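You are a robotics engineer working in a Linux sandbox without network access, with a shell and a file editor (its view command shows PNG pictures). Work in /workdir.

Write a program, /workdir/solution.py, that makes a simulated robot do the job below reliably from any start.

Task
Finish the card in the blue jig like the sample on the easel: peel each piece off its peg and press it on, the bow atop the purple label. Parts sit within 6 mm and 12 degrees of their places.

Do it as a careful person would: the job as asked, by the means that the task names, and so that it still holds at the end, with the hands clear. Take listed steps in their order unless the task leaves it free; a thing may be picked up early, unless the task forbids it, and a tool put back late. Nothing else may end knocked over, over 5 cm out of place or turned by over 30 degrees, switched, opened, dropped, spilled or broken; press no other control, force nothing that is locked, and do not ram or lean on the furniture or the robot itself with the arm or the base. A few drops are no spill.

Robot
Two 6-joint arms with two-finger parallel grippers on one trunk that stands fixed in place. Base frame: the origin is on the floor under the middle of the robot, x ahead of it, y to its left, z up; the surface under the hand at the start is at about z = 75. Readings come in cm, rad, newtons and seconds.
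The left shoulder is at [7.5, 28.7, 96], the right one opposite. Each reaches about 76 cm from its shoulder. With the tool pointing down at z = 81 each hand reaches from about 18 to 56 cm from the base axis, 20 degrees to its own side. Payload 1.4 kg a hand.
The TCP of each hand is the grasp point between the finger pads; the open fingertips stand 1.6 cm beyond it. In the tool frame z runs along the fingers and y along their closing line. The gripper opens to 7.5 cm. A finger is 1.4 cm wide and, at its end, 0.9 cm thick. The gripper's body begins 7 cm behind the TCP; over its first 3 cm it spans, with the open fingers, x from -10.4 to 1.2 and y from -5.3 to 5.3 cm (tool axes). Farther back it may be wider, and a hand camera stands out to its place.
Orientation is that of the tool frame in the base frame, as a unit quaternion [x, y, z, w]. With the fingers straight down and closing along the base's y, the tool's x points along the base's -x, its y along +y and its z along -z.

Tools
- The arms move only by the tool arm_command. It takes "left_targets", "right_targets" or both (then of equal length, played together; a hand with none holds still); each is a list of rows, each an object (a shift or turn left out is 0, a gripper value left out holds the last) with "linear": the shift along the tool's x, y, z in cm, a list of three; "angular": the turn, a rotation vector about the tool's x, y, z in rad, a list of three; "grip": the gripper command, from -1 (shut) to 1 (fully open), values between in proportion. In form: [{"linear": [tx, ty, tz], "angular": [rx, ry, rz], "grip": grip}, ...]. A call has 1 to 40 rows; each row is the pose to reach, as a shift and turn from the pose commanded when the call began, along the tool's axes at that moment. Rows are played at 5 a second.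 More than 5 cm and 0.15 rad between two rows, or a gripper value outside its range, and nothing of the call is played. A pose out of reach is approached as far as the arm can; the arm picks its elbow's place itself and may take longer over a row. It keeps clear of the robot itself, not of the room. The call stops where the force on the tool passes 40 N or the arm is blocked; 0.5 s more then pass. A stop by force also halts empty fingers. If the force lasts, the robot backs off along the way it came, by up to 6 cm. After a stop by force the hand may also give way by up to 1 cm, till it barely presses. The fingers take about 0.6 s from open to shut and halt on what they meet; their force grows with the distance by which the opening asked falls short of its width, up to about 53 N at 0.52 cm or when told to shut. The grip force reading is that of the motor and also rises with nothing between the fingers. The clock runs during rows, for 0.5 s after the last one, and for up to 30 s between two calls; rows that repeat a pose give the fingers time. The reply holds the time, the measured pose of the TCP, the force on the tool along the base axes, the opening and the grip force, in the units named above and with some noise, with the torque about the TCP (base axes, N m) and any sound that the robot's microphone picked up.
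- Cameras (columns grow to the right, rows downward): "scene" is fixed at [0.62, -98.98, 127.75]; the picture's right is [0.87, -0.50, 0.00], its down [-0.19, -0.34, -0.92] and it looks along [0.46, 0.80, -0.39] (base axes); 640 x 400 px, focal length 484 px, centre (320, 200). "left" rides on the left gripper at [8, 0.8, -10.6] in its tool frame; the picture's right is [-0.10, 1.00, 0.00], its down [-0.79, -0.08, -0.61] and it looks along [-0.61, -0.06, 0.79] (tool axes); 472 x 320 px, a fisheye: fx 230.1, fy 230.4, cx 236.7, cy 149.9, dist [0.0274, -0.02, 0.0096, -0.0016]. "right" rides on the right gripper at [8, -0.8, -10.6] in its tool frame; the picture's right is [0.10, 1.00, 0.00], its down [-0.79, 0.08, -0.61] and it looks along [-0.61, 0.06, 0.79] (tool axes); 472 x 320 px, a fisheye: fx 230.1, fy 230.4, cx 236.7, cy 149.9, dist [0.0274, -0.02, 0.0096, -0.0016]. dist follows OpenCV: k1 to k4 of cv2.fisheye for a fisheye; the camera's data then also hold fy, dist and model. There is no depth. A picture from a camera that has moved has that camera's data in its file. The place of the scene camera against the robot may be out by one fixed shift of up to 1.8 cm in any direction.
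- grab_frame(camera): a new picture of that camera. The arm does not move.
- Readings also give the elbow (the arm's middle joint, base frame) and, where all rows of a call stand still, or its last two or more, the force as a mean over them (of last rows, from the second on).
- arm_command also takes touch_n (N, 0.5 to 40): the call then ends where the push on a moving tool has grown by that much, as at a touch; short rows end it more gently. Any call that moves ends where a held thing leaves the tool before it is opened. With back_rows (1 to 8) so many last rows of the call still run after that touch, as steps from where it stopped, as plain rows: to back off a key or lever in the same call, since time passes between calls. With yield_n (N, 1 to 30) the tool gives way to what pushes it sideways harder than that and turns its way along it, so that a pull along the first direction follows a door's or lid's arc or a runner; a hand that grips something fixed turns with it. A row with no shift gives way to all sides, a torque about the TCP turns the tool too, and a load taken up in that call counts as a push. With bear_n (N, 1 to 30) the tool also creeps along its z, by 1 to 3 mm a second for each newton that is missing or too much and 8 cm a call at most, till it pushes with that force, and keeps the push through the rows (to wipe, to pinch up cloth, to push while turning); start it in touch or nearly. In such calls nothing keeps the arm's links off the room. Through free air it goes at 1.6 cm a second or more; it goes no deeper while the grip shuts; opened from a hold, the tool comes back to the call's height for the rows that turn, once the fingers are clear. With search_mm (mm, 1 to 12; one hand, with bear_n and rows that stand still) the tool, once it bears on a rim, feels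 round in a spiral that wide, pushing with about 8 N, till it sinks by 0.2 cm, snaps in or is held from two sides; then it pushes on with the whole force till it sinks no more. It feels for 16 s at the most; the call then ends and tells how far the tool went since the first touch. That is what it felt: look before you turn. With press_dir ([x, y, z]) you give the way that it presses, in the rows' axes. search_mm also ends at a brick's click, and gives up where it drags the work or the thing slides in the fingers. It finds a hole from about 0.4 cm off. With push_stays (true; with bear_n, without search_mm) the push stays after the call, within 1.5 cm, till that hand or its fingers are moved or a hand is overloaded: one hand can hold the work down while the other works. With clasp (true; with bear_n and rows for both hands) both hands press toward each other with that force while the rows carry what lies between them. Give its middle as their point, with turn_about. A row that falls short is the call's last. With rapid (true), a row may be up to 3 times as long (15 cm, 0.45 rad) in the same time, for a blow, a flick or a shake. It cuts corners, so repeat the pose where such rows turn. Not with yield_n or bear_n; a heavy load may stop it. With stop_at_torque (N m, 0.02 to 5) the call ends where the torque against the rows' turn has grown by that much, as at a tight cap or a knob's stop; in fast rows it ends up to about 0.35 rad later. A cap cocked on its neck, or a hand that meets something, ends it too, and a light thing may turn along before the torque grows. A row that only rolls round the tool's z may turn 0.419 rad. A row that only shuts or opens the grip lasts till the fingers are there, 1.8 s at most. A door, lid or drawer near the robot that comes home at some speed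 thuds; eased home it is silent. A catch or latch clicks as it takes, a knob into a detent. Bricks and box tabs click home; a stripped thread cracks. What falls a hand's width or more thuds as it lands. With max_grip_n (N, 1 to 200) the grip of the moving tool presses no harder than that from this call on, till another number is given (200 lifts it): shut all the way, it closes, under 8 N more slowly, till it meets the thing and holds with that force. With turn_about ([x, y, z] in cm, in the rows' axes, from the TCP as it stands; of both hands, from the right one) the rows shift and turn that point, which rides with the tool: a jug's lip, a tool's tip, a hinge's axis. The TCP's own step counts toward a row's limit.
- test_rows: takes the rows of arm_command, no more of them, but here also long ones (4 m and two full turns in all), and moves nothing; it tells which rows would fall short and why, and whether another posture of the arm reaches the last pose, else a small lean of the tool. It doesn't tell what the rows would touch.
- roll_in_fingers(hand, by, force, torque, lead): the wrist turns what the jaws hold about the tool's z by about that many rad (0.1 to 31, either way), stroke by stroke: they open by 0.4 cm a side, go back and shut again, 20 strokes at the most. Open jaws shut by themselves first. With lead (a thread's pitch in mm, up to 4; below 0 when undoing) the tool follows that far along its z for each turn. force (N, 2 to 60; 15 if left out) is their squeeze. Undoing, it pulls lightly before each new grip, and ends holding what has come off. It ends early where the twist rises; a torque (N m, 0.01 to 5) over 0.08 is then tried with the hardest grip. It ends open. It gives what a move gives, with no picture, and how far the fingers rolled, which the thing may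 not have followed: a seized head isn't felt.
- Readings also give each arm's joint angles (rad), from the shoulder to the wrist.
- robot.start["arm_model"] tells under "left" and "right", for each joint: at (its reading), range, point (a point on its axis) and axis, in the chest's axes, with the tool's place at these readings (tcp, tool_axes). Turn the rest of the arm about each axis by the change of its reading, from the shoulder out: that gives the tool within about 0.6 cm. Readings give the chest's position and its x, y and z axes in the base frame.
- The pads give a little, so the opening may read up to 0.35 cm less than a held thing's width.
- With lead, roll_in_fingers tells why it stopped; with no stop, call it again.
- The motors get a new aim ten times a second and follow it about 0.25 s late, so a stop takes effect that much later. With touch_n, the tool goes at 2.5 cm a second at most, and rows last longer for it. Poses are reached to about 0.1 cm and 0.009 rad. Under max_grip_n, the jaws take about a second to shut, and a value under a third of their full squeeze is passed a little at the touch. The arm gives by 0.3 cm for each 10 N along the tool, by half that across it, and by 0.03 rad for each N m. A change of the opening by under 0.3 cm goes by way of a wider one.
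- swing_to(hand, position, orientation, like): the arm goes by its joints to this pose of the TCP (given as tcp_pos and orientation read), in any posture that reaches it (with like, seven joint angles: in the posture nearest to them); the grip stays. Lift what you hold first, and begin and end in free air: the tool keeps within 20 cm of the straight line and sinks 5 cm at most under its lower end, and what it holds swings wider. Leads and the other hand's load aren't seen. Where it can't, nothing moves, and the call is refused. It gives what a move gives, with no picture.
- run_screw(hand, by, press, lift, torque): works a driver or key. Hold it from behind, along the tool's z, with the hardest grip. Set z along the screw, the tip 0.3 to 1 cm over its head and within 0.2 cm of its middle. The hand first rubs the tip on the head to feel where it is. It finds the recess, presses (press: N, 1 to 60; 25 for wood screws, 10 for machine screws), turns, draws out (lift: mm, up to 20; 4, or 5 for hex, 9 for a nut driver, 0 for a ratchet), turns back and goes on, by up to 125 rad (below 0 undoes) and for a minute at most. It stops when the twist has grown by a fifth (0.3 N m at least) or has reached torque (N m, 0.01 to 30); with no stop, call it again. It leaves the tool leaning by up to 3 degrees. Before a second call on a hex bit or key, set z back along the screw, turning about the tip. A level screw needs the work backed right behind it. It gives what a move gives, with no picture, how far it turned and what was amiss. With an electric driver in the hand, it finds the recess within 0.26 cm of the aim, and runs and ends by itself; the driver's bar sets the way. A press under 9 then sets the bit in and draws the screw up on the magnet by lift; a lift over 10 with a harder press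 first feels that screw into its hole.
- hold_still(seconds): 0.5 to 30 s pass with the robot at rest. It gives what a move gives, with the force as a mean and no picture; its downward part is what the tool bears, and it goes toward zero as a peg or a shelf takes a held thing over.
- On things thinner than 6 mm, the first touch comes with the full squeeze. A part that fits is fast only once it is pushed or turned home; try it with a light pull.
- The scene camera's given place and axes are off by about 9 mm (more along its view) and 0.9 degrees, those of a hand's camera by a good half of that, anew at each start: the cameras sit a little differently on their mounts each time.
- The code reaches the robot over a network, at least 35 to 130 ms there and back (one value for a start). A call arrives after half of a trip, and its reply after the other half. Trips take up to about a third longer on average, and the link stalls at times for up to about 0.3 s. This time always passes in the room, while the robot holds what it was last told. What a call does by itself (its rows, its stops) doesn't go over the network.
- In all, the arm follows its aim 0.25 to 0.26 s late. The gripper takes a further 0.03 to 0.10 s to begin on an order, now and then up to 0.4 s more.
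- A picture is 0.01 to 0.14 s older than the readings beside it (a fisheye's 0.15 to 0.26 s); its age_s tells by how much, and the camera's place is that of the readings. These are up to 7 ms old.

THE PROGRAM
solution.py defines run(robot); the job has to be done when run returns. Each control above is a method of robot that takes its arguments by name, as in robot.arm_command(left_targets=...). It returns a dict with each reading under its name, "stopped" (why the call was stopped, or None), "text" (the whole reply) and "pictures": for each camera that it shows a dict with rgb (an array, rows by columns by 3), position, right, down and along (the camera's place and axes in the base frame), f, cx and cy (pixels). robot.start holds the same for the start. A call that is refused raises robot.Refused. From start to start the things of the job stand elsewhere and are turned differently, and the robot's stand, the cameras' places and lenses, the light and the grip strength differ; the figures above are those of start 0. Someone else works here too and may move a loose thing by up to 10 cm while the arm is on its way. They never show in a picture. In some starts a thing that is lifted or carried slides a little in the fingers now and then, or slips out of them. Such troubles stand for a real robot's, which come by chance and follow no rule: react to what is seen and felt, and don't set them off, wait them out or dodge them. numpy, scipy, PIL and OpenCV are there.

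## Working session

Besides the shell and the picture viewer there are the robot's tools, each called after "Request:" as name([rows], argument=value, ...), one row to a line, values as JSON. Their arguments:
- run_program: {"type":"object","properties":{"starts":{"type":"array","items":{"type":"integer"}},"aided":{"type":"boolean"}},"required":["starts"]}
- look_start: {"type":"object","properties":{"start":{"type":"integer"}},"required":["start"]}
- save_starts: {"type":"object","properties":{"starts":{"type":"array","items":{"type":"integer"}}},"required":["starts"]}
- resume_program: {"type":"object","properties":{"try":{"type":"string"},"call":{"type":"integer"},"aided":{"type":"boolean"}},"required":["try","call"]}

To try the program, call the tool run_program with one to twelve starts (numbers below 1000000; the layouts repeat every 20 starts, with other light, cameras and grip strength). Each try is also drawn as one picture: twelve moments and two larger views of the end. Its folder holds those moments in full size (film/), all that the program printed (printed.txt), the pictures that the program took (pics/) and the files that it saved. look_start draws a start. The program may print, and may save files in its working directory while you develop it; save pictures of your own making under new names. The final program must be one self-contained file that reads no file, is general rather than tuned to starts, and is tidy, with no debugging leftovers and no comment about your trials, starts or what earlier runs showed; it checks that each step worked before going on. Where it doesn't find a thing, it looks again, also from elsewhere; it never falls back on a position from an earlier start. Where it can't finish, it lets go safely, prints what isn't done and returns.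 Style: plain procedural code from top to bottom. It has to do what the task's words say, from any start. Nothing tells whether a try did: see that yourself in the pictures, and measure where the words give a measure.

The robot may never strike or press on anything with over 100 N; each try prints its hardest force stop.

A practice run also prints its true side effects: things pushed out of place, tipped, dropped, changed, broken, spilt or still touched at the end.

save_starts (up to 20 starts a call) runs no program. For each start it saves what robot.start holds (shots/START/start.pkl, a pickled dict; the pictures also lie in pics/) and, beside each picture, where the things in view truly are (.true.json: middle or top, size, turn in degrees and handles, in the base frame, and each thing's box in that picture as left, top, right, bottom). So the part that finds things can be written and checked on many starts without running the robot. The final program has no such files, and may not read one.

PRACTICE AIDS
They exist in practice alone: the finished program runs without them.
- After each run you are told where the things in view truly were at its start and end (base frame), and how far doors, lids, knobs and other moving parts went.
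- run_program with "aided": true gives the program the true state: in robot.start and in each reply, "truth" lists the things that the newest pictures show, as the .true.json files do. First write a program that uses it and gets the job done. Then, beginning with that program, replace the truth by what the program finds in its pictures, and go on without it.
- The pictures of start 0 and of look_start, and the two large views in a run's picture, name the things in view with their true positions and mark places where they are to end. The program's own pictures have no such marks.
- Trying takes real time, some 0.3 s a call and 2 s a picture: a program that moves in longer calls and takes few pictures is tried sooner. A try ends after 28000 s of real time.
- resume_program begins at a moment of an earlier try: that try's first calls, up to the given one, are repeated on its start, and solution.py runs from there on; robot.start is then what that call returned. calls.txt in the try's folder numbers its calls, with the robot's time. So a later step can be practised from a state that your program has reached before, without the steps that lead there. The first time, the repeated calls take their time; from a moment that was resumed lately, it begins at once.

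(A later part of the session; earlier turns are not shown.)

```bash
cd /workdir; ls; wc -l src/*; cat build.sh; cat src/00_head.py src/10_geometry.py src/20_arm.py
```

```text
__pycache__
all.pkl
build.sh
dev.py
easelL.npy
fing.py
lay.py
loc.py
mont.py
off.py
pics
runs
shots
shots.pkl
solution.py
src
start0
sub.py
tex.pkl
tr.py
up.py
v
vb.py
   69 src/00_head.py
   84 src/10_geometry.py
  175 src/20_arm.py
  214 src/30_camera.py
  118 src/40_map.py
  182 src/45_pieces.py
  117 src/50_survey.py
  113 src/60_find.py
  120 src/70_plan.py
  272 src/80_act.py
   35 src/bond.py
    6 src/collect.py
    1 src/dev.py
   74 src/logbot.py
   21 src/probe.py
   25 src/tilt.py
 1626 total
#!/bin/bash
cd /workdir; cat src/[0-9]*.py $( [ -n "$1" ] && echo src/logbot.py src/$1.py ) > solution.py; python -m py_compile solution.py
"""Finish the card in the blue jig: take each piece, lay it in its place and press it on.

Lengths are in cm. The card's frame has its origin on the table under the middle of the card,
x to the card's right, y to its top and z up.
"""
from itertools import product

import cv2
import numpy as np
from numpy.linalg import inv
from scipy.ndimage import map_coordinates, maximum_filter1d
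from scipy.optimize import least_squares
from scipy.spatial.transform import Rotation
from scipy.special import ndtr

UP = np.array([0.0, 0.0, 1.0])
HANDS = {"left": 1, "right": -1}
TABLE_Z = 75.0
SAG = 0.4

# The gripper, in the tool's axes from the fingertips; a finger's y counts outward from its pad.
TIP = 1.6
FULL_GAP = 7.5
JOINT_SPARE = np.array([0.1, 0.1, 0.0, 0.45, 0.03, 0.1, 0.06])
FINGER_OUTLINE = [(-3.59, 0, -4.5), (-2.09, 0, -2.1), (-0.4, 0, -0.05), (0.6, 0, 0), (0.6, 0.3, 0),
                  (0.88, 0.61, -3.06), (0.92, 1.96, -6.4)]
FINGER_PARTS = [FINGER_OUTLINE[1:6] + [(0.88, 0, -3.06)],
                FINGER_OUTLINE[:2] + FINGER_OUTLINE[5:] + [(-6.5, 0, -8), (0.9, 0, -8), (0.9, 2.3, -7.5)]]
# The steps that enclose a finger: height above the tip, back, front, thickness, and the number of points along and across.
FINGER_LEVELS = [(-0.04, -0.72, 0.72, 0.9, 3, 3), (1.12, -3.15, 0.9, 1.0, 6, 2), (2.9, -5.1, 1.0, 1.4, 8, 2),
                 (4.7, -7.2, 1.0, 2.0, 6, 2), (6.4, -9.0, 1.0, 2.4, 6, 2)]
BODY_EDGE = (1.2, 0, -8.2)
CAMERA_AXES = {hand: [(-0.0975 * side, 0.9952, 0), (-0.787, -0.077 * side, -0.612), (-0.609, -0.0596 * side, 0.791)]
               for hand, side in HANDS.items()}

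COLOURS = {name: np.array(rgb, float) for name, rgb in {
    "card": (46, 36, 38), "jig": (92, 138, 165), "mat": (190, 151, 158), "wood": (207, 172, 127),
    "white": (240, 236, 228), "tape": (110, 170, 155), "brown": (115, 88, 58), "grey": (135, 133, 128),
    "yellow": (262, 255, 145), "purple": (117, 67, 148), "orange": (250, 148, 63), "lilac": (175, 123, 200),
    "green": (165, 195, 95), "navy": (90, 82, 112), "black": (52, 50, 50)}.items()}

# The station's plates: colour, colour around it, bounds (x0, x1, y0, y1), height of top and of foot.
PLATES = [("card", "jig", (-5.44, 5.44, -7.05, 7.05), 0.8, 0.8),
          ("jig", "mat", (-6.86, 6.86, -8.46, 8.46), 0.8, 0.0),
          ("wood", "mat", (10.6, 32.43, -7.92, 7.92), 0.6, 0.0),
          ("mat", "white", (-27.6, 34.98, -11.48, 12.97), 0.0, 0.0)]

PEGS = [(14.3, 3.98), (22.3, 3.98), (29.5, 3.98), (14.3, -4.5), (22.1, -4.5), (29.0, -4.5)]
PEG_RADIUS, PEG_TOP = 0.6, 2.55
# Room left for the tools behind the mat (bounds, height), and for the easel until its place is known.
KEEP_OUT = [((0.1, 2.9, 17.1, 19.9), 9.5), ((16, 23, 19.7, 25), 6.5), ((16, 23, 25, 34), 8.5), ((34.5, 63, 20.5, 40), 2.0),
            ((-40, -4, 24, 50), 18.0)]
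EASEL_ROOM = ((-30, -7, -11, 22), 15.3)
# The easel about the middle of its foot: half width, half depth, height, and the slope and middle of the sample.
EASEL_X, EASEL_Y, EASEL_TOP, SAMPLE_SLOPE, SAMPLE_MIDDLE = 6.8, 6.1, 15.0, 0.956, (0, -1.32, 6.28)
TABLE_EDGE = -12.0
# The slab that carries the arms (base frame), and the distance from it that the arms keep with these parts of the hand.
SLAB_FRONT, SLAB_BOTTOM, SLAB_TOP, SLAB_SPARE = 15.0, 79.8, 85.0, 1.6
SHELL = [((-9.4, 0.7, -6.1, 6.1), (5.0, 6.2, 7.4, 8.7)), ((-7.4, 0.9, -3.1, 3.1), (10, 12, 14, 16, 19, 22)),
         ((7.7, 9.4, -1.6, 1.6), (12.6, 14, 15.5))]
CELL, MAP_ORIGIN, MAP_SHAPE = 0.1, np.array([-45.0, -60.0]), (1100, 1200)

# Where the left hand stops to look for the station (x, y, yaw; base frame); the right one mirrors it.
FIRST_LOOKS = [[(37, 12, -0.5), (35, 26, -0.6)], [(42, 10, -1.0), (33, 30, 0.3)], [(30, 14, 0.0), (42, 32, -1.2)]]
SURVEY = [(20, 9), (33, -6), (4, -4), (33, 9), (20, -6), (8, 8), (42, 0), (25, 18), (10, 17), (-4, 10), (42, 14)]
LEANS = np.radians([-30, -20, -10, 0, 10, 20, 30])
GRIP_N, PRESS_N = 7.5, 13
TRIES = 12


# ---------------------------------------------------------------- geometry

def pose(R, p):
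    R, p = np.asarray(R, float), np.asarray(p, float)
    T = np.zeros(np.broadcast_shapes(R.shape[:-2], p.shape[:-1]) + (4, 4))
    T[..., :3, :3], T[..., :3, 3], T[..., 3, 3] = R, p, 1
    return T


def turn(v):
    """Rotation matrices of rotation vectors."""
    v = np.array(v, float)
    return Rotation.from_rotvec(v.reshape(-1, 3)).as_matrix().reshape(v.shape + (3,))


def rotation_vector(R):
    return Rotation.from_matrix(np.array(R).reshape(-1, 3, 3)).as_rotvec().reshape(R.shape[:-1])


def spin(angle):
    return turn(np.multiply.outer(angle, UP))


def flat(x, y, z, yaw=0.0):
    return pose(spin(yaw), np.stack(np.broadcast_arrays(x, y, z), -1))


def heading(T):
    return np.arctan2(T[..., 1, 0], T[..., 0, 0])


def carry(T, points):
    """Points (n by 3) taken through one pose or through a stack of poses."""
    return points @ np.swapaxes(T[..., :3, :3], -1, -2) + T[..., None, :3, 3]


def nudge(T, x):
    """T turned about its own origin by x[:3] and shifted by x[3:], in the outer axes."""
    return pose(turn(x[..., :3]) @ T[..., :3, :3], T[..., :3, 3] + x[..., 3:])


def difference(A, B):
    """The nudge that takes B to A."""
    R = A[..., :3, :3] @ np.swapaxes(B[..., :3, :3], -1, -2)
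    return np.concatenate([rotation_vector(R), A[..., :3, 3] - B[..., :3, 3]], -1)


def raised(T, height):
    return flat(0, 0, height) @ T


def pointing_down(yaw, lean=0.0):
    """Tool axes with the camera behind the fingers, as seen along yaw, and the tips leaning ahead."""
    return spin(yaw) @ np.diag([-1.0, 1, -1]) @ turn(np.multiply.outer(lean, [0, -1.0, 0]))


def box(x0, x1, y0, y1):
    return np.array([[x0, y0], [x1, y0], [x1, y1], [x0, y1]], float)


def oval(x, y, rx, ry):
    a = np.linspace(0, 2 * np.pi, 48, endpoint=False)
    return np.c_[x + rx * np.cos(a), y + ry * np.sin(a)]


def along_rim(corners, step):
    """Points round a polygon, at most a step apart."""
    return np.concatenate([np.linspace(a, b, int(np.linalg.norm(b - a) / step) + 1, endpoint=False)
                           for a, b in zip(corners, np.roll(corners, -1, 0))])


def lattice(xs, ys, z=0.0):
    return np.stack(np.broadcast_arrays(*np.meshgrid(xs, ys), z), -1).astype(float)


def combinations(*values):
    return [column.ravel() for column in np.meshgrid(*values)]


def soft(error, scale):
    """Residuals whose squares let outliers count for little."""
    return np.sign(error) * np.sqrt(np.log1p((error / scale) ** 2))


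# ---------------------------------------------------------------- the arms
# Poses are those of the fingertips in the card's frame unless a name says otherwise.

def read_tips(w, hand, q):
    """Where the motors put the fingertips (base frame), and the Jacobian there."""
    model = w["start"]["arm_model"][hand]
    T, joints = pose(np.array(w["start"]["chest axes"]).T, w["start"]["chest position"]), []
    for i, (axis, point, at) in enumerate(zip(np.array(model["axis"]), np.array(model["point"]), model["at"])):
        R = turn(np.multiply.outer(q[..., i] - at, axis))
        T = T @ pose(R, point - R @ point)
        joints.append((T[..., :3, :3] @ axis, T[..., :3, :3] @ point + T[..., :3, 3]))
    T = T @ pose(np.array(model["tool_axes"]).T, model["tcp"]) @ flat(0, 0, TIP)
    return T, np.stack([np.concatenate([a, np.cross(a, T[..., :3, 3] - p)], -1) for a, p in joints], -1)


def error_modes(T, J):
    """How likely offsets of the joints, of the tool and of the station shift the fingertips."""
    H = np.zeros(J.shape[:-1] + (16,))
    H[..., :7] = 0.035 * J
    H[..., :3, 7:10], H[..., 3:, 10:13] = 0.01 * T[..., :3, :3], 0.2 * T[..., :3, :3]
    H[..., 3:, 13:] = np.eye(3)
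    return H


def true_tips(w, hand, q):
    """Where the fingertips really are, by what the hand's camera has shown so far."""
    fit = w["fit"][hand]
    T, J = read_tips(w, hand, q)
    nearby = np.exp(-((q - fit["q"]) ** 2).sum(-1) / 0.5)[..., None]
    return inv(w["station"]) @ nudge(T, error_modes(T, J) @ fit["offsets"] + nearby * fit["rest"]), J


def blank_fit():
    return {"A": np.eye(16), "b": np.zeros(16), "offsets": np.zeros(16), "q": 0.0, "rest": np.zeros(6), "views": 0}


def learn_tips(w, hand, q, seen):
    fit = w["fit"][hand]
    T, J = read_tips(w, hand, q)
    H, error = error_modes(T, J), difference(w["station"] @ seen, T)
    weight = np.repeat([0.006, 0.15], 3) ** -2
    fit["A"] += H.T @ (weight[:, None] * H)
    fit["b"] += H.T @ (weight * error)
    offsets = np.linalg.solve(fit["A"], fit["b"])
    fit.update(offsets=offsets, q=q, rest=error - H @ offsets, views=fit["views"] + 1)


def joints_for(w, hand, goal):
    """Joint angles for the poses, and how far they stay inside the joints' ranges (below 0: out of reach)."""
    model = w["start"]["arm_model"][hand]
    low, high = np.array(model["range"]).T
    q = np.zeros(goal.shape[:-2] + (7,)) + model["at"]
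    weight = np.repeat([20.0, 1.0], 3)
    for _ in range(14):
        T, J = true_tips(w, hand, q)
        error = (weight * difference(w["station"] @ goal, w["station"] @ T))[..., None]
        Jt = np.swapaxes(J, -1, -2) * weight
        step = np.linalg.solve(Jt @ np.swapaxes(Jt, -1, -2) + np.eye(7), Jt @ error)[..., 0]
        q = q + np.clip(step, -0.6, 0.6)
        q[..., :6] = np.clip(q[..., :6], (low + JOINT_SPARE / 2)[:6], high[:6])
        q[..., 6] = (q[..., 6] + np.pi) % (2 * np.pi) - np.pi
    room = np.minimum(q - low, high - q) - JOINT_SPARE
    return q, np.where(np.abs(error).max((-1, -2)) < 0.1, room[..., high > low].min(-1), -1.0)


def joints(w, hand):
    return np.array(w["reading"][hand + "_joint angles"])


def tips(w, hand):
    return true_tips(w, hand, joints(w, hand))[0]


def gap(w, hand):
    return w["reading"][hand + "_finger_gap"]


def bearing(w, hand):
    """The upward force on the tool."""
    return w["reading"][hand + "_contact_force"][2]


def command(w, hand, rows, **options):
    """Play the rows; gives the reason for a stop, or None."""
    try:
        w["reading"] = reply = w["robot"].arm_command(**{hand + "_targets": rows}, **options)
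    except w["robot"].Refused as refusal:
        return f"refused: {refusal}"
    if "left the tool" in (reply["stopped"] or ""):
        w["load"].pop(hand, None)
    return reply["stopped"] or ("out of reach" if "out of reach" in reply["text"] else None)


def rest(w, hand):
    """Wait until the arm stands still."""
    for _ in range(6):
        before = joints(w, hand)
        w["reading"] = w["robot"].hold_still(seconds=0.5)
        if np.abs(joints(w, hand) - before).max() < 0.005:
            return


def follow(w, hand, path, step, **options):
    """Go through the poses in rows of at most step cm."""
    q = np.concatenate([[joints(w, hand)], joints_for(w, hand, path)[0]])
    short = difference(path, true_tips(w, hand, q[1:])[0])
    if short[:, 5].max() > 0.6 or np.abs(short * [10, 10, 10, 1, 1, 1]).max() > 3:
        return "out of reach"
    read, fine = read_tips(w, hand, q)[0] @ flat(0, 0, -TIP), []
    for last, T in zip(read, read[1:]):
        move = difference(T, last)
        count = int(max(np.linalg.norm(move[3:]) / step, np.linalg.norm(move[:3]) / 0.13)) + 1
        fine += [nudge(last, move * (i + 1) / count) for i in range(count)]
    origin = read[0]
    while fine:
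        local = inv(origin) @ np.array(fine[:38])
        count = int(np.argmax(np.r_[np.abs(heading(local)) > 2.6, True]))
        rows = [{"linear": T[:3, 3].tolist(), "angular": rotation_vector(T[:3, :3]).tolist()} for T in local[:count]]
        origin, fine = fine[count - 1], fine[count:]
        stopped = command(w, hand, rows + rows[-1:], **options)
        if stopped:
            return stopped
    return None


def glide(w, hand, goal, step=1.5, **options):
    return follow(w, hand, goal[None], step, **options)


def is_at(w, hand, goal, distance, angle):
    miss = difference(goal, tips(w, hand))
    return np.linalg.norm(miss[3:] * [1, 1, 0.6]) < distance and np.linalg.norm(miss[:3]) < angle


def settle(w, hand, goal):
    """Close in on a pose nearby, against the joints' friction. True when there."""
    for _ in range(4):
        if is_at(w, hand, goal, 0.12, 0.025) or glide(w, hand, goal, 0.8):
            break
    return is_at(w, hand, goal, 0.35, 0.06)


def travel(w, hand, goal):
    """Go to a pose by a way that the wrist can turn and that passes over everything. True when there."""
    loaded = holds(w, hand)
    for attempt in range(3):
        here, q = tips(w, hand), joints(w, hand)
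        there = joints_for(w, hand, goal)[0]
        move = goal[:3, 3] - here[:3, 3]
        share = np.linspace(0, 1, int(max(np.linalg.norm(move) / 2.5, np.abs(there - q).max() / 0.1)) + 2)[:, None]
        path = true_tips(w, hand, q + share * (there - q))[0]
        straight = pose(path[:, :3, :3], here[:3, 3] + share * move)
        if attempt < 2 and joints_for(w, hand, straight)[1].min() > -0.15:
            path = straight
        path[-1] = goal
        if len(path) > 2:
            path[:, 2, 3] += maximum_filter1d(np.maximum(0, 1.2 - headroom(w, path, hand)), 3)
            path = off_slab(w, hand, path, 0.7 + attempt)
            path[:, 2, 3] += maximum_filter1d(np.maximum(0, 1.2 - headroom(w, path, hand)), 3)
        stopped = follow(w, hand, np.concatenate([path, goal[None]]), 3.0 if loaded else 4.0)
        if not stopped and is_at(w, hand, goal, 1.0, 0.08):
            return True
        if loaded and not holds(w, hand):
            break
    return False


def holds(w, hand):
    return hand in w["load"] and gap(w, hand) > 0.6


def set_gap(w, hand, width, force=200):
    return command(w, hand, [{"grip": float(np.clip(2 * width / FULL_GAP - 1, -1, 1))}] * 2, max_grip_n=force)
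```

```bash
cd /workdir; cat src/30_camera.py src/40_map.py
```

```text
# ---------------------------------------------------------------- the hand cameras

def project(view, camera, points):
    """Pixels of points, by the fisheye model."""
    X = (points - camera[:3, 3]) @ camera[:3, :3]
    radius = np.hypot(X[..., 0], X[..., 1]) + 1e-9
    angle = np.arctan2(radius, X[..., 2])
    scale = angle * np.polyval([*view["dist"][::-1], 1], angle ** 2) / radius
    return np.stack([view["cx"] + view["f"] * scale * X[..., 0], view["cy"] + view["fy"] * scale * X[..., 1]], -1)


def sample(image, pixels):
    return cv2.remap(image, pixels.astype(np.float32), None, cv2.INTER_LINEAR)


def as_view(w, hand, reply):
    picture = reply["pictures"][hand]
    return dict(picture, hand=hand, q=joints(w, hand), gap=gap(w, hand), image=picture["rgb"].astype(np.float32))


def snap(w, hand):
    return as_view(w, hand, w["robot"].grab_frame(camera=hand))


def free_pixels(view, mount):
    """1 where the picture shows the room, 0 on the gripper and outside the lens."""
    rows, columns = np.indices(view["image"].shape[:2])
    free = (np.hypot(columns - view["cx"], rows - view["cy"]) < 240).astype(np.float32)
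    for side in (-1, 1):
        for part in FINGER_PARTS:
            outline = project(view, mount, (np.array(part) + [0, view["gap"] / 2, 0]) * [1, side, 1])
            cv2.fillConvexPoly(free, cv2.convexHull(outline.round().astype(np.int32)), 0)
    free[int(project(view, mount, np.array(BODY_EDGE))[1]):] = 0
    return cv2.erode(free, np.ones((3, 3)), borderValue=0)


def table_pixels(w, view):
    """1 where the picture shows the table, 0 on the gripper, the slab and the floor."""
    rows, columns = np.indices(view["free"].shape)
    x, y = (columns - view["cx"]) / view["f"], (rows - view["cy"]) / view["fy"]
    radius = np.hypot(x, y) + 1e-9
    angle = radius / np.polyval([*view["dist"][::-1], 1], radius ** 2)
    rays = np.dstack([x * np.sin(angle) / radius, y * np.sin(angle) / radius, np.cos(angle)]) @ view["camera"][:3, :3].T
    eye = view["camera"][:3, 3]
    points = eye - rays * eye[2] / np.minimum(rays[..., 2:], -0.01)
    return view["free"] * (points[..., 1] > TABLE_EDGE) * in_sight(w, eye, points)


def edge_profiles(view, camera, points, along, reach):
    """Pixel lines across the model's edges, in half-pixel steps, with their directions."""
    pixels = project(view, camera, points)
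    tangent = project(view, camera, points + 0.02 * along) - pixels
    normal = tangent[:, ::-1] * [-1, 1] / np.linalg.norm(tangent, axis=1)[:, None]
    steps = np.arange(-reach - 3, reach + 3.1, 0.5)
    return pixels[:, None] + steps[:, None] * normal[:, None], normal, np.exp(-0.5 * (steps[6:-6] / reach) ** 2)


def edge_pixels(image, lines, normal, best):
    """The place of the colour step, to a fraction of a pixel, in the best window of each line."""
    window = lines[np.arange(len(lines))[:, None], best[:, None] + np.arange(13)]
    colours = sample(image, window)
    rise = colours[:, -1:] - colours[:, :1]
    share = ((colours - colours[:, :1]) * rise).sum(-1) / ((rise ** 2).sum(-1) + 1e-6)
    return window[:, 0] + 0.5 * (12.5 - np.clip(share, 0, 1).sum(1))[:, None] * normal


def fit_edges(view, prior, spread, reaches, find_edges):
    """The camera pose near the prior that lays a model on its edges, and how many of them then agree."""
    x, agree = np.zeros(6), 0
    for reach in reaches:
        points, pixels, normal = find_edges(nudge(prior, x), reach)

        def miss(x):
            return ((project(view, nudge(prior, x), points) - pixels) * normal).sum(1)

        x = least_squares(lambda x: np.r_[soft(miss(x), reach / 5), x / np.repeat(spread, 3)], x, max_nfev=8).x
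        agree = int((np.abs(miss(x)) < 0.8).sum())
    return nudge(prior, x), agree


def calibrate_mount(w, hand, views):
    """The camera's true pose on the hand, from the dark fingers' outline against the brightest background."""
    view = views[0]
    read = pose(np.array([view["right"], view["down"], view["along"]]).T, view["position"])
    prior = inv(read_tips(w, hand, view["q"])[0]) @ read
    prior[:3, :3] = turn(rotation_vector(np.array(CAMERA_AXES[hand]).T))
    image = np.max([v["image"] for v in views], 0)
    grey = image.mean(2) * 200 / np.percentile(image.mean(2), 85)
    points, along = [], []
    for side in (-1, 1):
        corners = (np.array(FINGER_OUTLINE) + [0, view["gap"] / 2, 0]) * [1, side, 1]
        for a, b in zip(corners, corners[1:]):
            count = int(np.clip(6 * np.linalg.norm(b - a), 2, 11))
            points += [a + (b - a) * (i + 0.5) / count for i in range(count)]
            along += [side * (a - b)] * count
    points, along = np.array(points), np.array(along)

    def find_edges(camera, reach):
        lines, normal, near = edge_profiles(view, camera, points, along, reach)
        g = sample(grey, lines)
        score = (g[:, 8:-4] - g[:, 4:-8]) * (g[:, :-12] < 105) * (g[:, 12:] > g[:, :-12] + 45) * near
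        good = score.max(1) > 10
        return points[good], edge_pixels(image, lines, normal, score.argmax(1))[good], normal[good]

    w["mount"][hand], agree = fit_edges(view, prior, (0.004, 0.2), (18, 12, 7, 4, 3), find_edges)
    return agree > 0.5 * len(points)


def tint(colour):
    """Two hue values and, weighted less, the brightness."""
    log = np.log(np.asarray(colour, np.float32) + 15)
    return np.stack([log[..., 0] - log[..., 1], log[..., 2] - log[..., 1], 0.3 * log.mean(-1)], -1)


def station_edges():
    """Points along the edges of plates and peg tops: x, y, top, foot, outward x and y, colours in and out."""
    edges = []
    for inner, outer, bounds, top, foot in PLATES:
        corners = box(*bounds)
        for a, b in zip(corners, np.roll(corners, -1, 0)):
            length = np.linalg.norm(b - a)
            edges += [[*(a + (b - a) * s / length), top, foot, *((b - a)[::-1] * [1, -1] / length),
                       *COLOURS[inner], *COLOURS[outer]] for s in np.arange(0.3, length - 0.2, 0.5)]
    edges += [[*(peg + PEG_RADIUS * out), PEG_TOP, PEG_TOP, *out, *COLOURS["white"], *COLOURS["wood"]]
              for peg in PEGS for out in oval(0, 0, 1, 1)[::4]]
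    return np.array(edges)


def locate_camera(w, view, prior, spread, reaches):
    """The camera's pose in the card's frame, from the station's edges."""
    tints, edges = tint(cv2.GaussianBlur(view["image"], (0, 0), 0.7)), w["edges"]
    inner, outer = (tint(np.minimum(view["gain"] * edges[:, None, i:i + 3], 255)) for i in (6, 9))
    change, outward = outer - inner, np.c_[edges[:, 4:6], np.zeros(len(edges))]

    def find_edges(camera, reach):
        points = edges[:, :3].copy()
        facing = ((camera[:3, 3] - points) * outward).sum(1) > 0
        points[facing, 2] = edges[facing, 3]
        lines, normal, near = edge_profiles(view, camera, points, np.cross(UP, outward), reach)
        t, free = sample(tints, lines), sample(view["free"], lines) > 0.99
        jump = t[:, 12:] - t[:, :-12]
        alike = (jump * change).sum(-1) > 0.75 * np.linalg.norm(jump, axis=-1) * np.linalg.norm(change, axis=-1)
        level = (t * change).sum(-1) / ((change ** 2).sum(-1) + 1e-4)
        inside = np.exp(-((t[:, :-12] - inner) ** 2).sum(-1) / 0.18)
        score = (level[:, 8:-4] - level[:, 4:-8]) * alike * inside * free[:, 12:] * free[:, :-12] * near
        good = score.max(1) > 0.1
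        return points[good], edge_pixels(view["image"], lines, normal, score.argmax(1))[good], normal[good]

    return fit_edges(view, prior, spread, reaches, find_edges)


def picture_gain(view, camera):
    """Brightness and colour cast of a picture, from the jig, the board and the mat."""
    points = lattice(np.arange(-12, 34.5, 0.4), np.arange(-11, 12.5, 0.4), 0.5)
    pixels = project(view, camera, points)
    colours, open_ = sample(view["image"], pixels), sample(view["free"], pixels) > 0.99
    ratios = [np.ones((20, 3))]
    for name, _, (x0, x1, y0, y1), _, _ in PLATES[1:]:
        within = (x0 < points[..., 0]) & (points[..., 0] < x1) & (y0 < points[..., 1]) & (points[..., 1] < y1)
        alike = np.linalg.norm((tint(colours) - tint(COLOURS[name]))[..., :2], axis=-1) < 0.15
        ratios.append(colours[open_ & within & alike] / COLOURS[name])
    ratios = np.concatenate(ratios)
    return np.median(ratios / ratios.mean(1)[:, None], 0) * np.percentile(ratios.mean(1), 60)


def place_view(w, view):
    """Find where a picture was taken from, and learn from it how the arm's readings err."""
    hand, mount = view["hand"], w["mount"][view["hand"]]
    prior = true_tips(w, hand, view["q"])[0]
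    view["free"] = free_pixels(view, mount)
    view["gain"] = picture_gain(view, prior @ mount)
    edges = w["edges"][:, :3]
    shown = (sample(view["free"], project(view, prior @ mount, edges[None]))[0] > 0.99)
    enough = max(25, 0.4 * (shown & in_sight(w, (prior @ mount)[:3, 3], edges)).sum())
    camera, view["agree"] = locate_camera(w, view, prior @ mount, (0.012, 0.2), (12, 7, 4, 3))
    if view["agree"] < enough or not w["fit"][hand]["views"]:
        guesses = [nudge(prior, np.array([a, b, 0, 0, 0, 0])) for a in (-0.06, 0, 0.06) for b in (-0.06, 0, 0.06)]
        camera, view["agree"] = max((locate_camera(w, view, g @ mount, (0.05, 1.0), (24, 16, 10, 6, 4, 3))
                                     for g in guesses), key=lambda found: found[1])
        enough = max(enough, 100)
    view["located"], view["enough"] = view["agree"] >= enough, enough
    if view["located"]:
        learn_tips(w, hand, view["q"], camera @ inv(mount))
    view["tips"] = true_tips(w, hand, view["q"])[0]
    view["camera"] = view["tips"] @ mount
    return view


def look(w, hand):
    rest(w, hand)
    return place_view(w, snap(w, hand))


def guess_station(w, view):
    """Roughly where the jig and the board lie (base frame), by their colours, and how well they match."""
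    mount, cell = w["mount"][view["hand"]], 0.5
    ground = lattice(np.arange(-30, 110, cell), np.arange(-80, 80, cell), TABLE_Z)
    pixels = project(view, read_tips(w, view["hand"], view["q"])[0] @ mount, ground)
    tints, free = tint(sample(view["image"], pixels)), sample(free_pixels(view, mount), pixels)
    masks = {p[0]: np.exp(-((tints - tint(COLOURS[p[0]])) ** 2).sum(-1) / 0.04) * free for p in PLATES}
    best = (0.0, None)
    for yaw in np.radians(np.arange(-180, 180, 6)):
        plan = np.full((145, 145), -1, np.int16)
        for index in reversed(range(len(PLATES))):
            corners = box(*PLATES[index][2]) @ spin(yaw)[:2, :2].T
            cv2.fillConvexPoly(plan, (corners / cell + 72).round().astype(np.int32), index)
        score = sum(cv2.matchTemplate(masks[p[0]], np.float32(plan == i), cv2.TM_CCORR) / np.sqrt((plan == i).sum())
                    for i, p in enumerate(PLATES))
        _, value, _, (column, row) = cv2.minMaxLoc(score)
        if value > best[0]:
            best = (value, flat(*ground[row + 72, column + 72], yaw))
    return best


# ---------------------------------------------------------------- what is in the way

def paint(heights, outline, level):
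    """Raise the height map to a level within an outline."""
    corners = ((outline[:, :2] - MAP_ORIGIN) / CELL).round().astype(np.int32)
    inside = cv2.fillPoly(np.zeros(MAP_SHAPE, np.uint8), [corners], 1) > 0
    heights[inside] = np.maximum(heights[inside], level)


def height_at(heights, points):
    cells = np.clip((points[..., :2] - MAP_ORIGIN) / CELL + 0.5, 0, np.array(MAP_SHAPE[::-1]) - 1).astype(int)
    return heights[cells[..., 1], cells[..., 0]]


def draw_maps(w):
    """Heights of what a piece can lie on (ground), and of all that the hand must keep off (fixed)."""
    w["ground"] = np.zeros(MAP_SHAPE, np.float32)
    for _, _, bounds, top, _ in PLATES:
        paint(w["ground"], box(*bounds), top)
    for x, y in PEGS:
        paint(w["ground"], oval(x, y, PEG_RADIUS, PEG_RADIUS), PEG_TOP)
    w["fixed"] = w["ground"].copy()
    for bounds, top in KEEP_OUT + [EASEL_ROOM] * (w["easel"] is None):
        paint(w["fixed"], box(*bounds), top)
    for y in np.arange(-EASEL_Y, EASEL_Y, 0.4) if w["easel"] is not None else []:
        face = SAMPLE_MIDDLE[2] + (y - SAMPLE_MIDDLE[1]) * np.tan(SAMPLE_SLOPE)
        outline = np.c_[box(-EASEL_X, EASEL_X, y, EASEL_Y), np.zeros(4)]
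        paint(w["fixed"], carry(w["easel"], outline), min(face + 2.5, EASEL_TOP))
    redraw(w)


def widened(heights, margin):
    size = 2 * round(margin / CELL) + 1
    return cv2.dilate(heights, cv2.getStructuringElement(cv2.MORPH_ELLIPSE, (size, size)))


def obstacles(w, but=None, loose=True):
    """Heights of the station and of the pieces, but for one; without loose, only of those that are pressed on."""
    heights = w["fixed"].copy()
    for piece in w["pieces"].values():
        if piece is not but and piece["pose"] is not None and (loose or piece["pressed"]):
            outline = carry(piece["pose"], piece["outline"])
            paint(heights, outline, outline[:, 2].max() + piece["thick"] - piece["face"])
    return heights


def redraw(w):
    w["wide"] = widened(obstacles(w), 0.8)


def body_points():
    """Points round the gripper's body, the wrist and the camera."""
    rims = [((-10.4, 1.2, -5.3, 5.3), (8.6, 11.6)), ((-9, 1.2, -4, 4), (15, 20)), ((1.2, 9.7, -2.2, 2.2), (10.6, 15))]
    return np.concatenate([np.c_[rim, np.full(len(rim), -up)] for bounds, levels in rims for up in levels
                           for rim in [along_rim(box(*bounds), 1.6)]])


def finger_points(opening):
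    """Points of both fingers' skins, the tips' first, for one opening or an array of openings."""
    levels = [lattice(np.linspace(back, front, count), np.linspace(0, thick, rows), -up).reshape(-1, 3)
              for up, back, front, thick, count, rows in FINGER_LEVELS]
    points = np.concatenate(levels)[:, None] + np.multiply.outer(opening, [0, 0.5, 0])[..., None, None, :]
    return (points * [[1, 1, 1], [1, -1, 1]]).reshape(np.shape(opening) + (-1, 3))


def clearance(heights, poses, points):
    """How far each point of the hand is above the height map, at each pose."""
    placed = carry(poses, points)
    return placed[..., 2] - height_at(heights, placed)


def headroom(w, poses, hand):
    """The least height of the hand, and of what it holds, above anything within a margin."""
    points = [body_points(), finger_points(gap(w, hand)), w["load"].get(hand, np.zeros((0, 3)))]
    return clearance(w["wide"], poses, np.concatenate(points)).min(-1)


def slab_push(w, hand, q, spare=0.0):
    """How far ahead the hand must go from these joint angles to keep off the slab (below 0: it is clear)."""
    shell = [np.c_[box(*bounds), np.full(4, -up)] for bounds, levels in SHELL for up in levels]
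    points = carry(read_tips(w, hand, q)[0], np.concatenate([finger_points(5.0), *shell]))
    apart = np.maximum(points[..., 2] - SLAB_TOP, SLAB_BOTTOM - points[..., 2]).clip(0)
    reach = (SLAB_SPARE + spare) ** 2 - apart ** 2
    return np.where(reach > 0, SLAB_FRONT + np.sqrt(np.abs(reach)) - points[..., 0], -9).max(-1)


def off_slab(w, hand, path, spare=0.0):
    """The poses, moved ahead as far as the slab asks."""
    push = maximum_filter1d(slab_push(w, hand, joints_for(w, hand, path)[0], spare).clip(0), 3)
    return pose(np.eye(3), push[:, None] * w["station"][0, :3]) @ path


def above(w, hand, goal, height):
    return off_slab(w, hand, raised(goal, height)[None])[0]


def effort(w, hand, poses):
    """How awkward the poses are for an arm; inf where it cannot take them."""
    q, room = joints_for(w, hand, poses)
    push, across = slab_push(w, hand, q), -HANDS[hand] * (w["station"] @ poses)[..., 1, 3]
    cost = 10 * np.maximum(0, 0.2 - room) + 1.5 * np.maximum(0, push + 1) + 0.2 * np.maximum(0, across - 8)
    cost += 3 * np.maximum(0, 1.0 - q[..., 3]) + 15 * np.maximum(0, 0.7 - q[..., 3]) + 0.15 * np.abs(q[..., 6])
    return np.where((room < 0) | (push > 0) | (clearance(w["wide"], poses, body_points()).min(-1) < 0.4), np.inf, cost)


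def in_sight(w, eyes, points, spare=0.15):
    """Whether the robot's slab leaves the lines from eyes to points free."""
    eyes, points = (p @ w["station"][:3, :3].T + w["station"][:3, 3] for p in (eyes, points))
    shares = np.clip([(eyes[..., 2] - z) / (eyes[..., 2] - points[..., 2]) for z in (SLAB_BOTTOM, SLAB_TOP)], 0, 1)
    return (eyes[..., 0] + shares * (points[..., 0] - eyes[..., 0])).min(0) > SLAB_FRONT + SLAB_SPARE + spare


def blindness(w, hand, poses):
    """A cost for poses from which the camera sees too little of the station to tell where it is."""
    X = carry(inv(poses @ w["mount"][hand]), w["edges"][::4, :3])
    shown = (np.abs(X[..., 0]) < 1.2 * X[..., 2]) & (np.abs(X[..., 1] + 0.1 * X[..., 2]) < 0.6 * X[..., 2])
    return 3 * np.maximum(0, 1 - shown.sum(-1) / 30)
```

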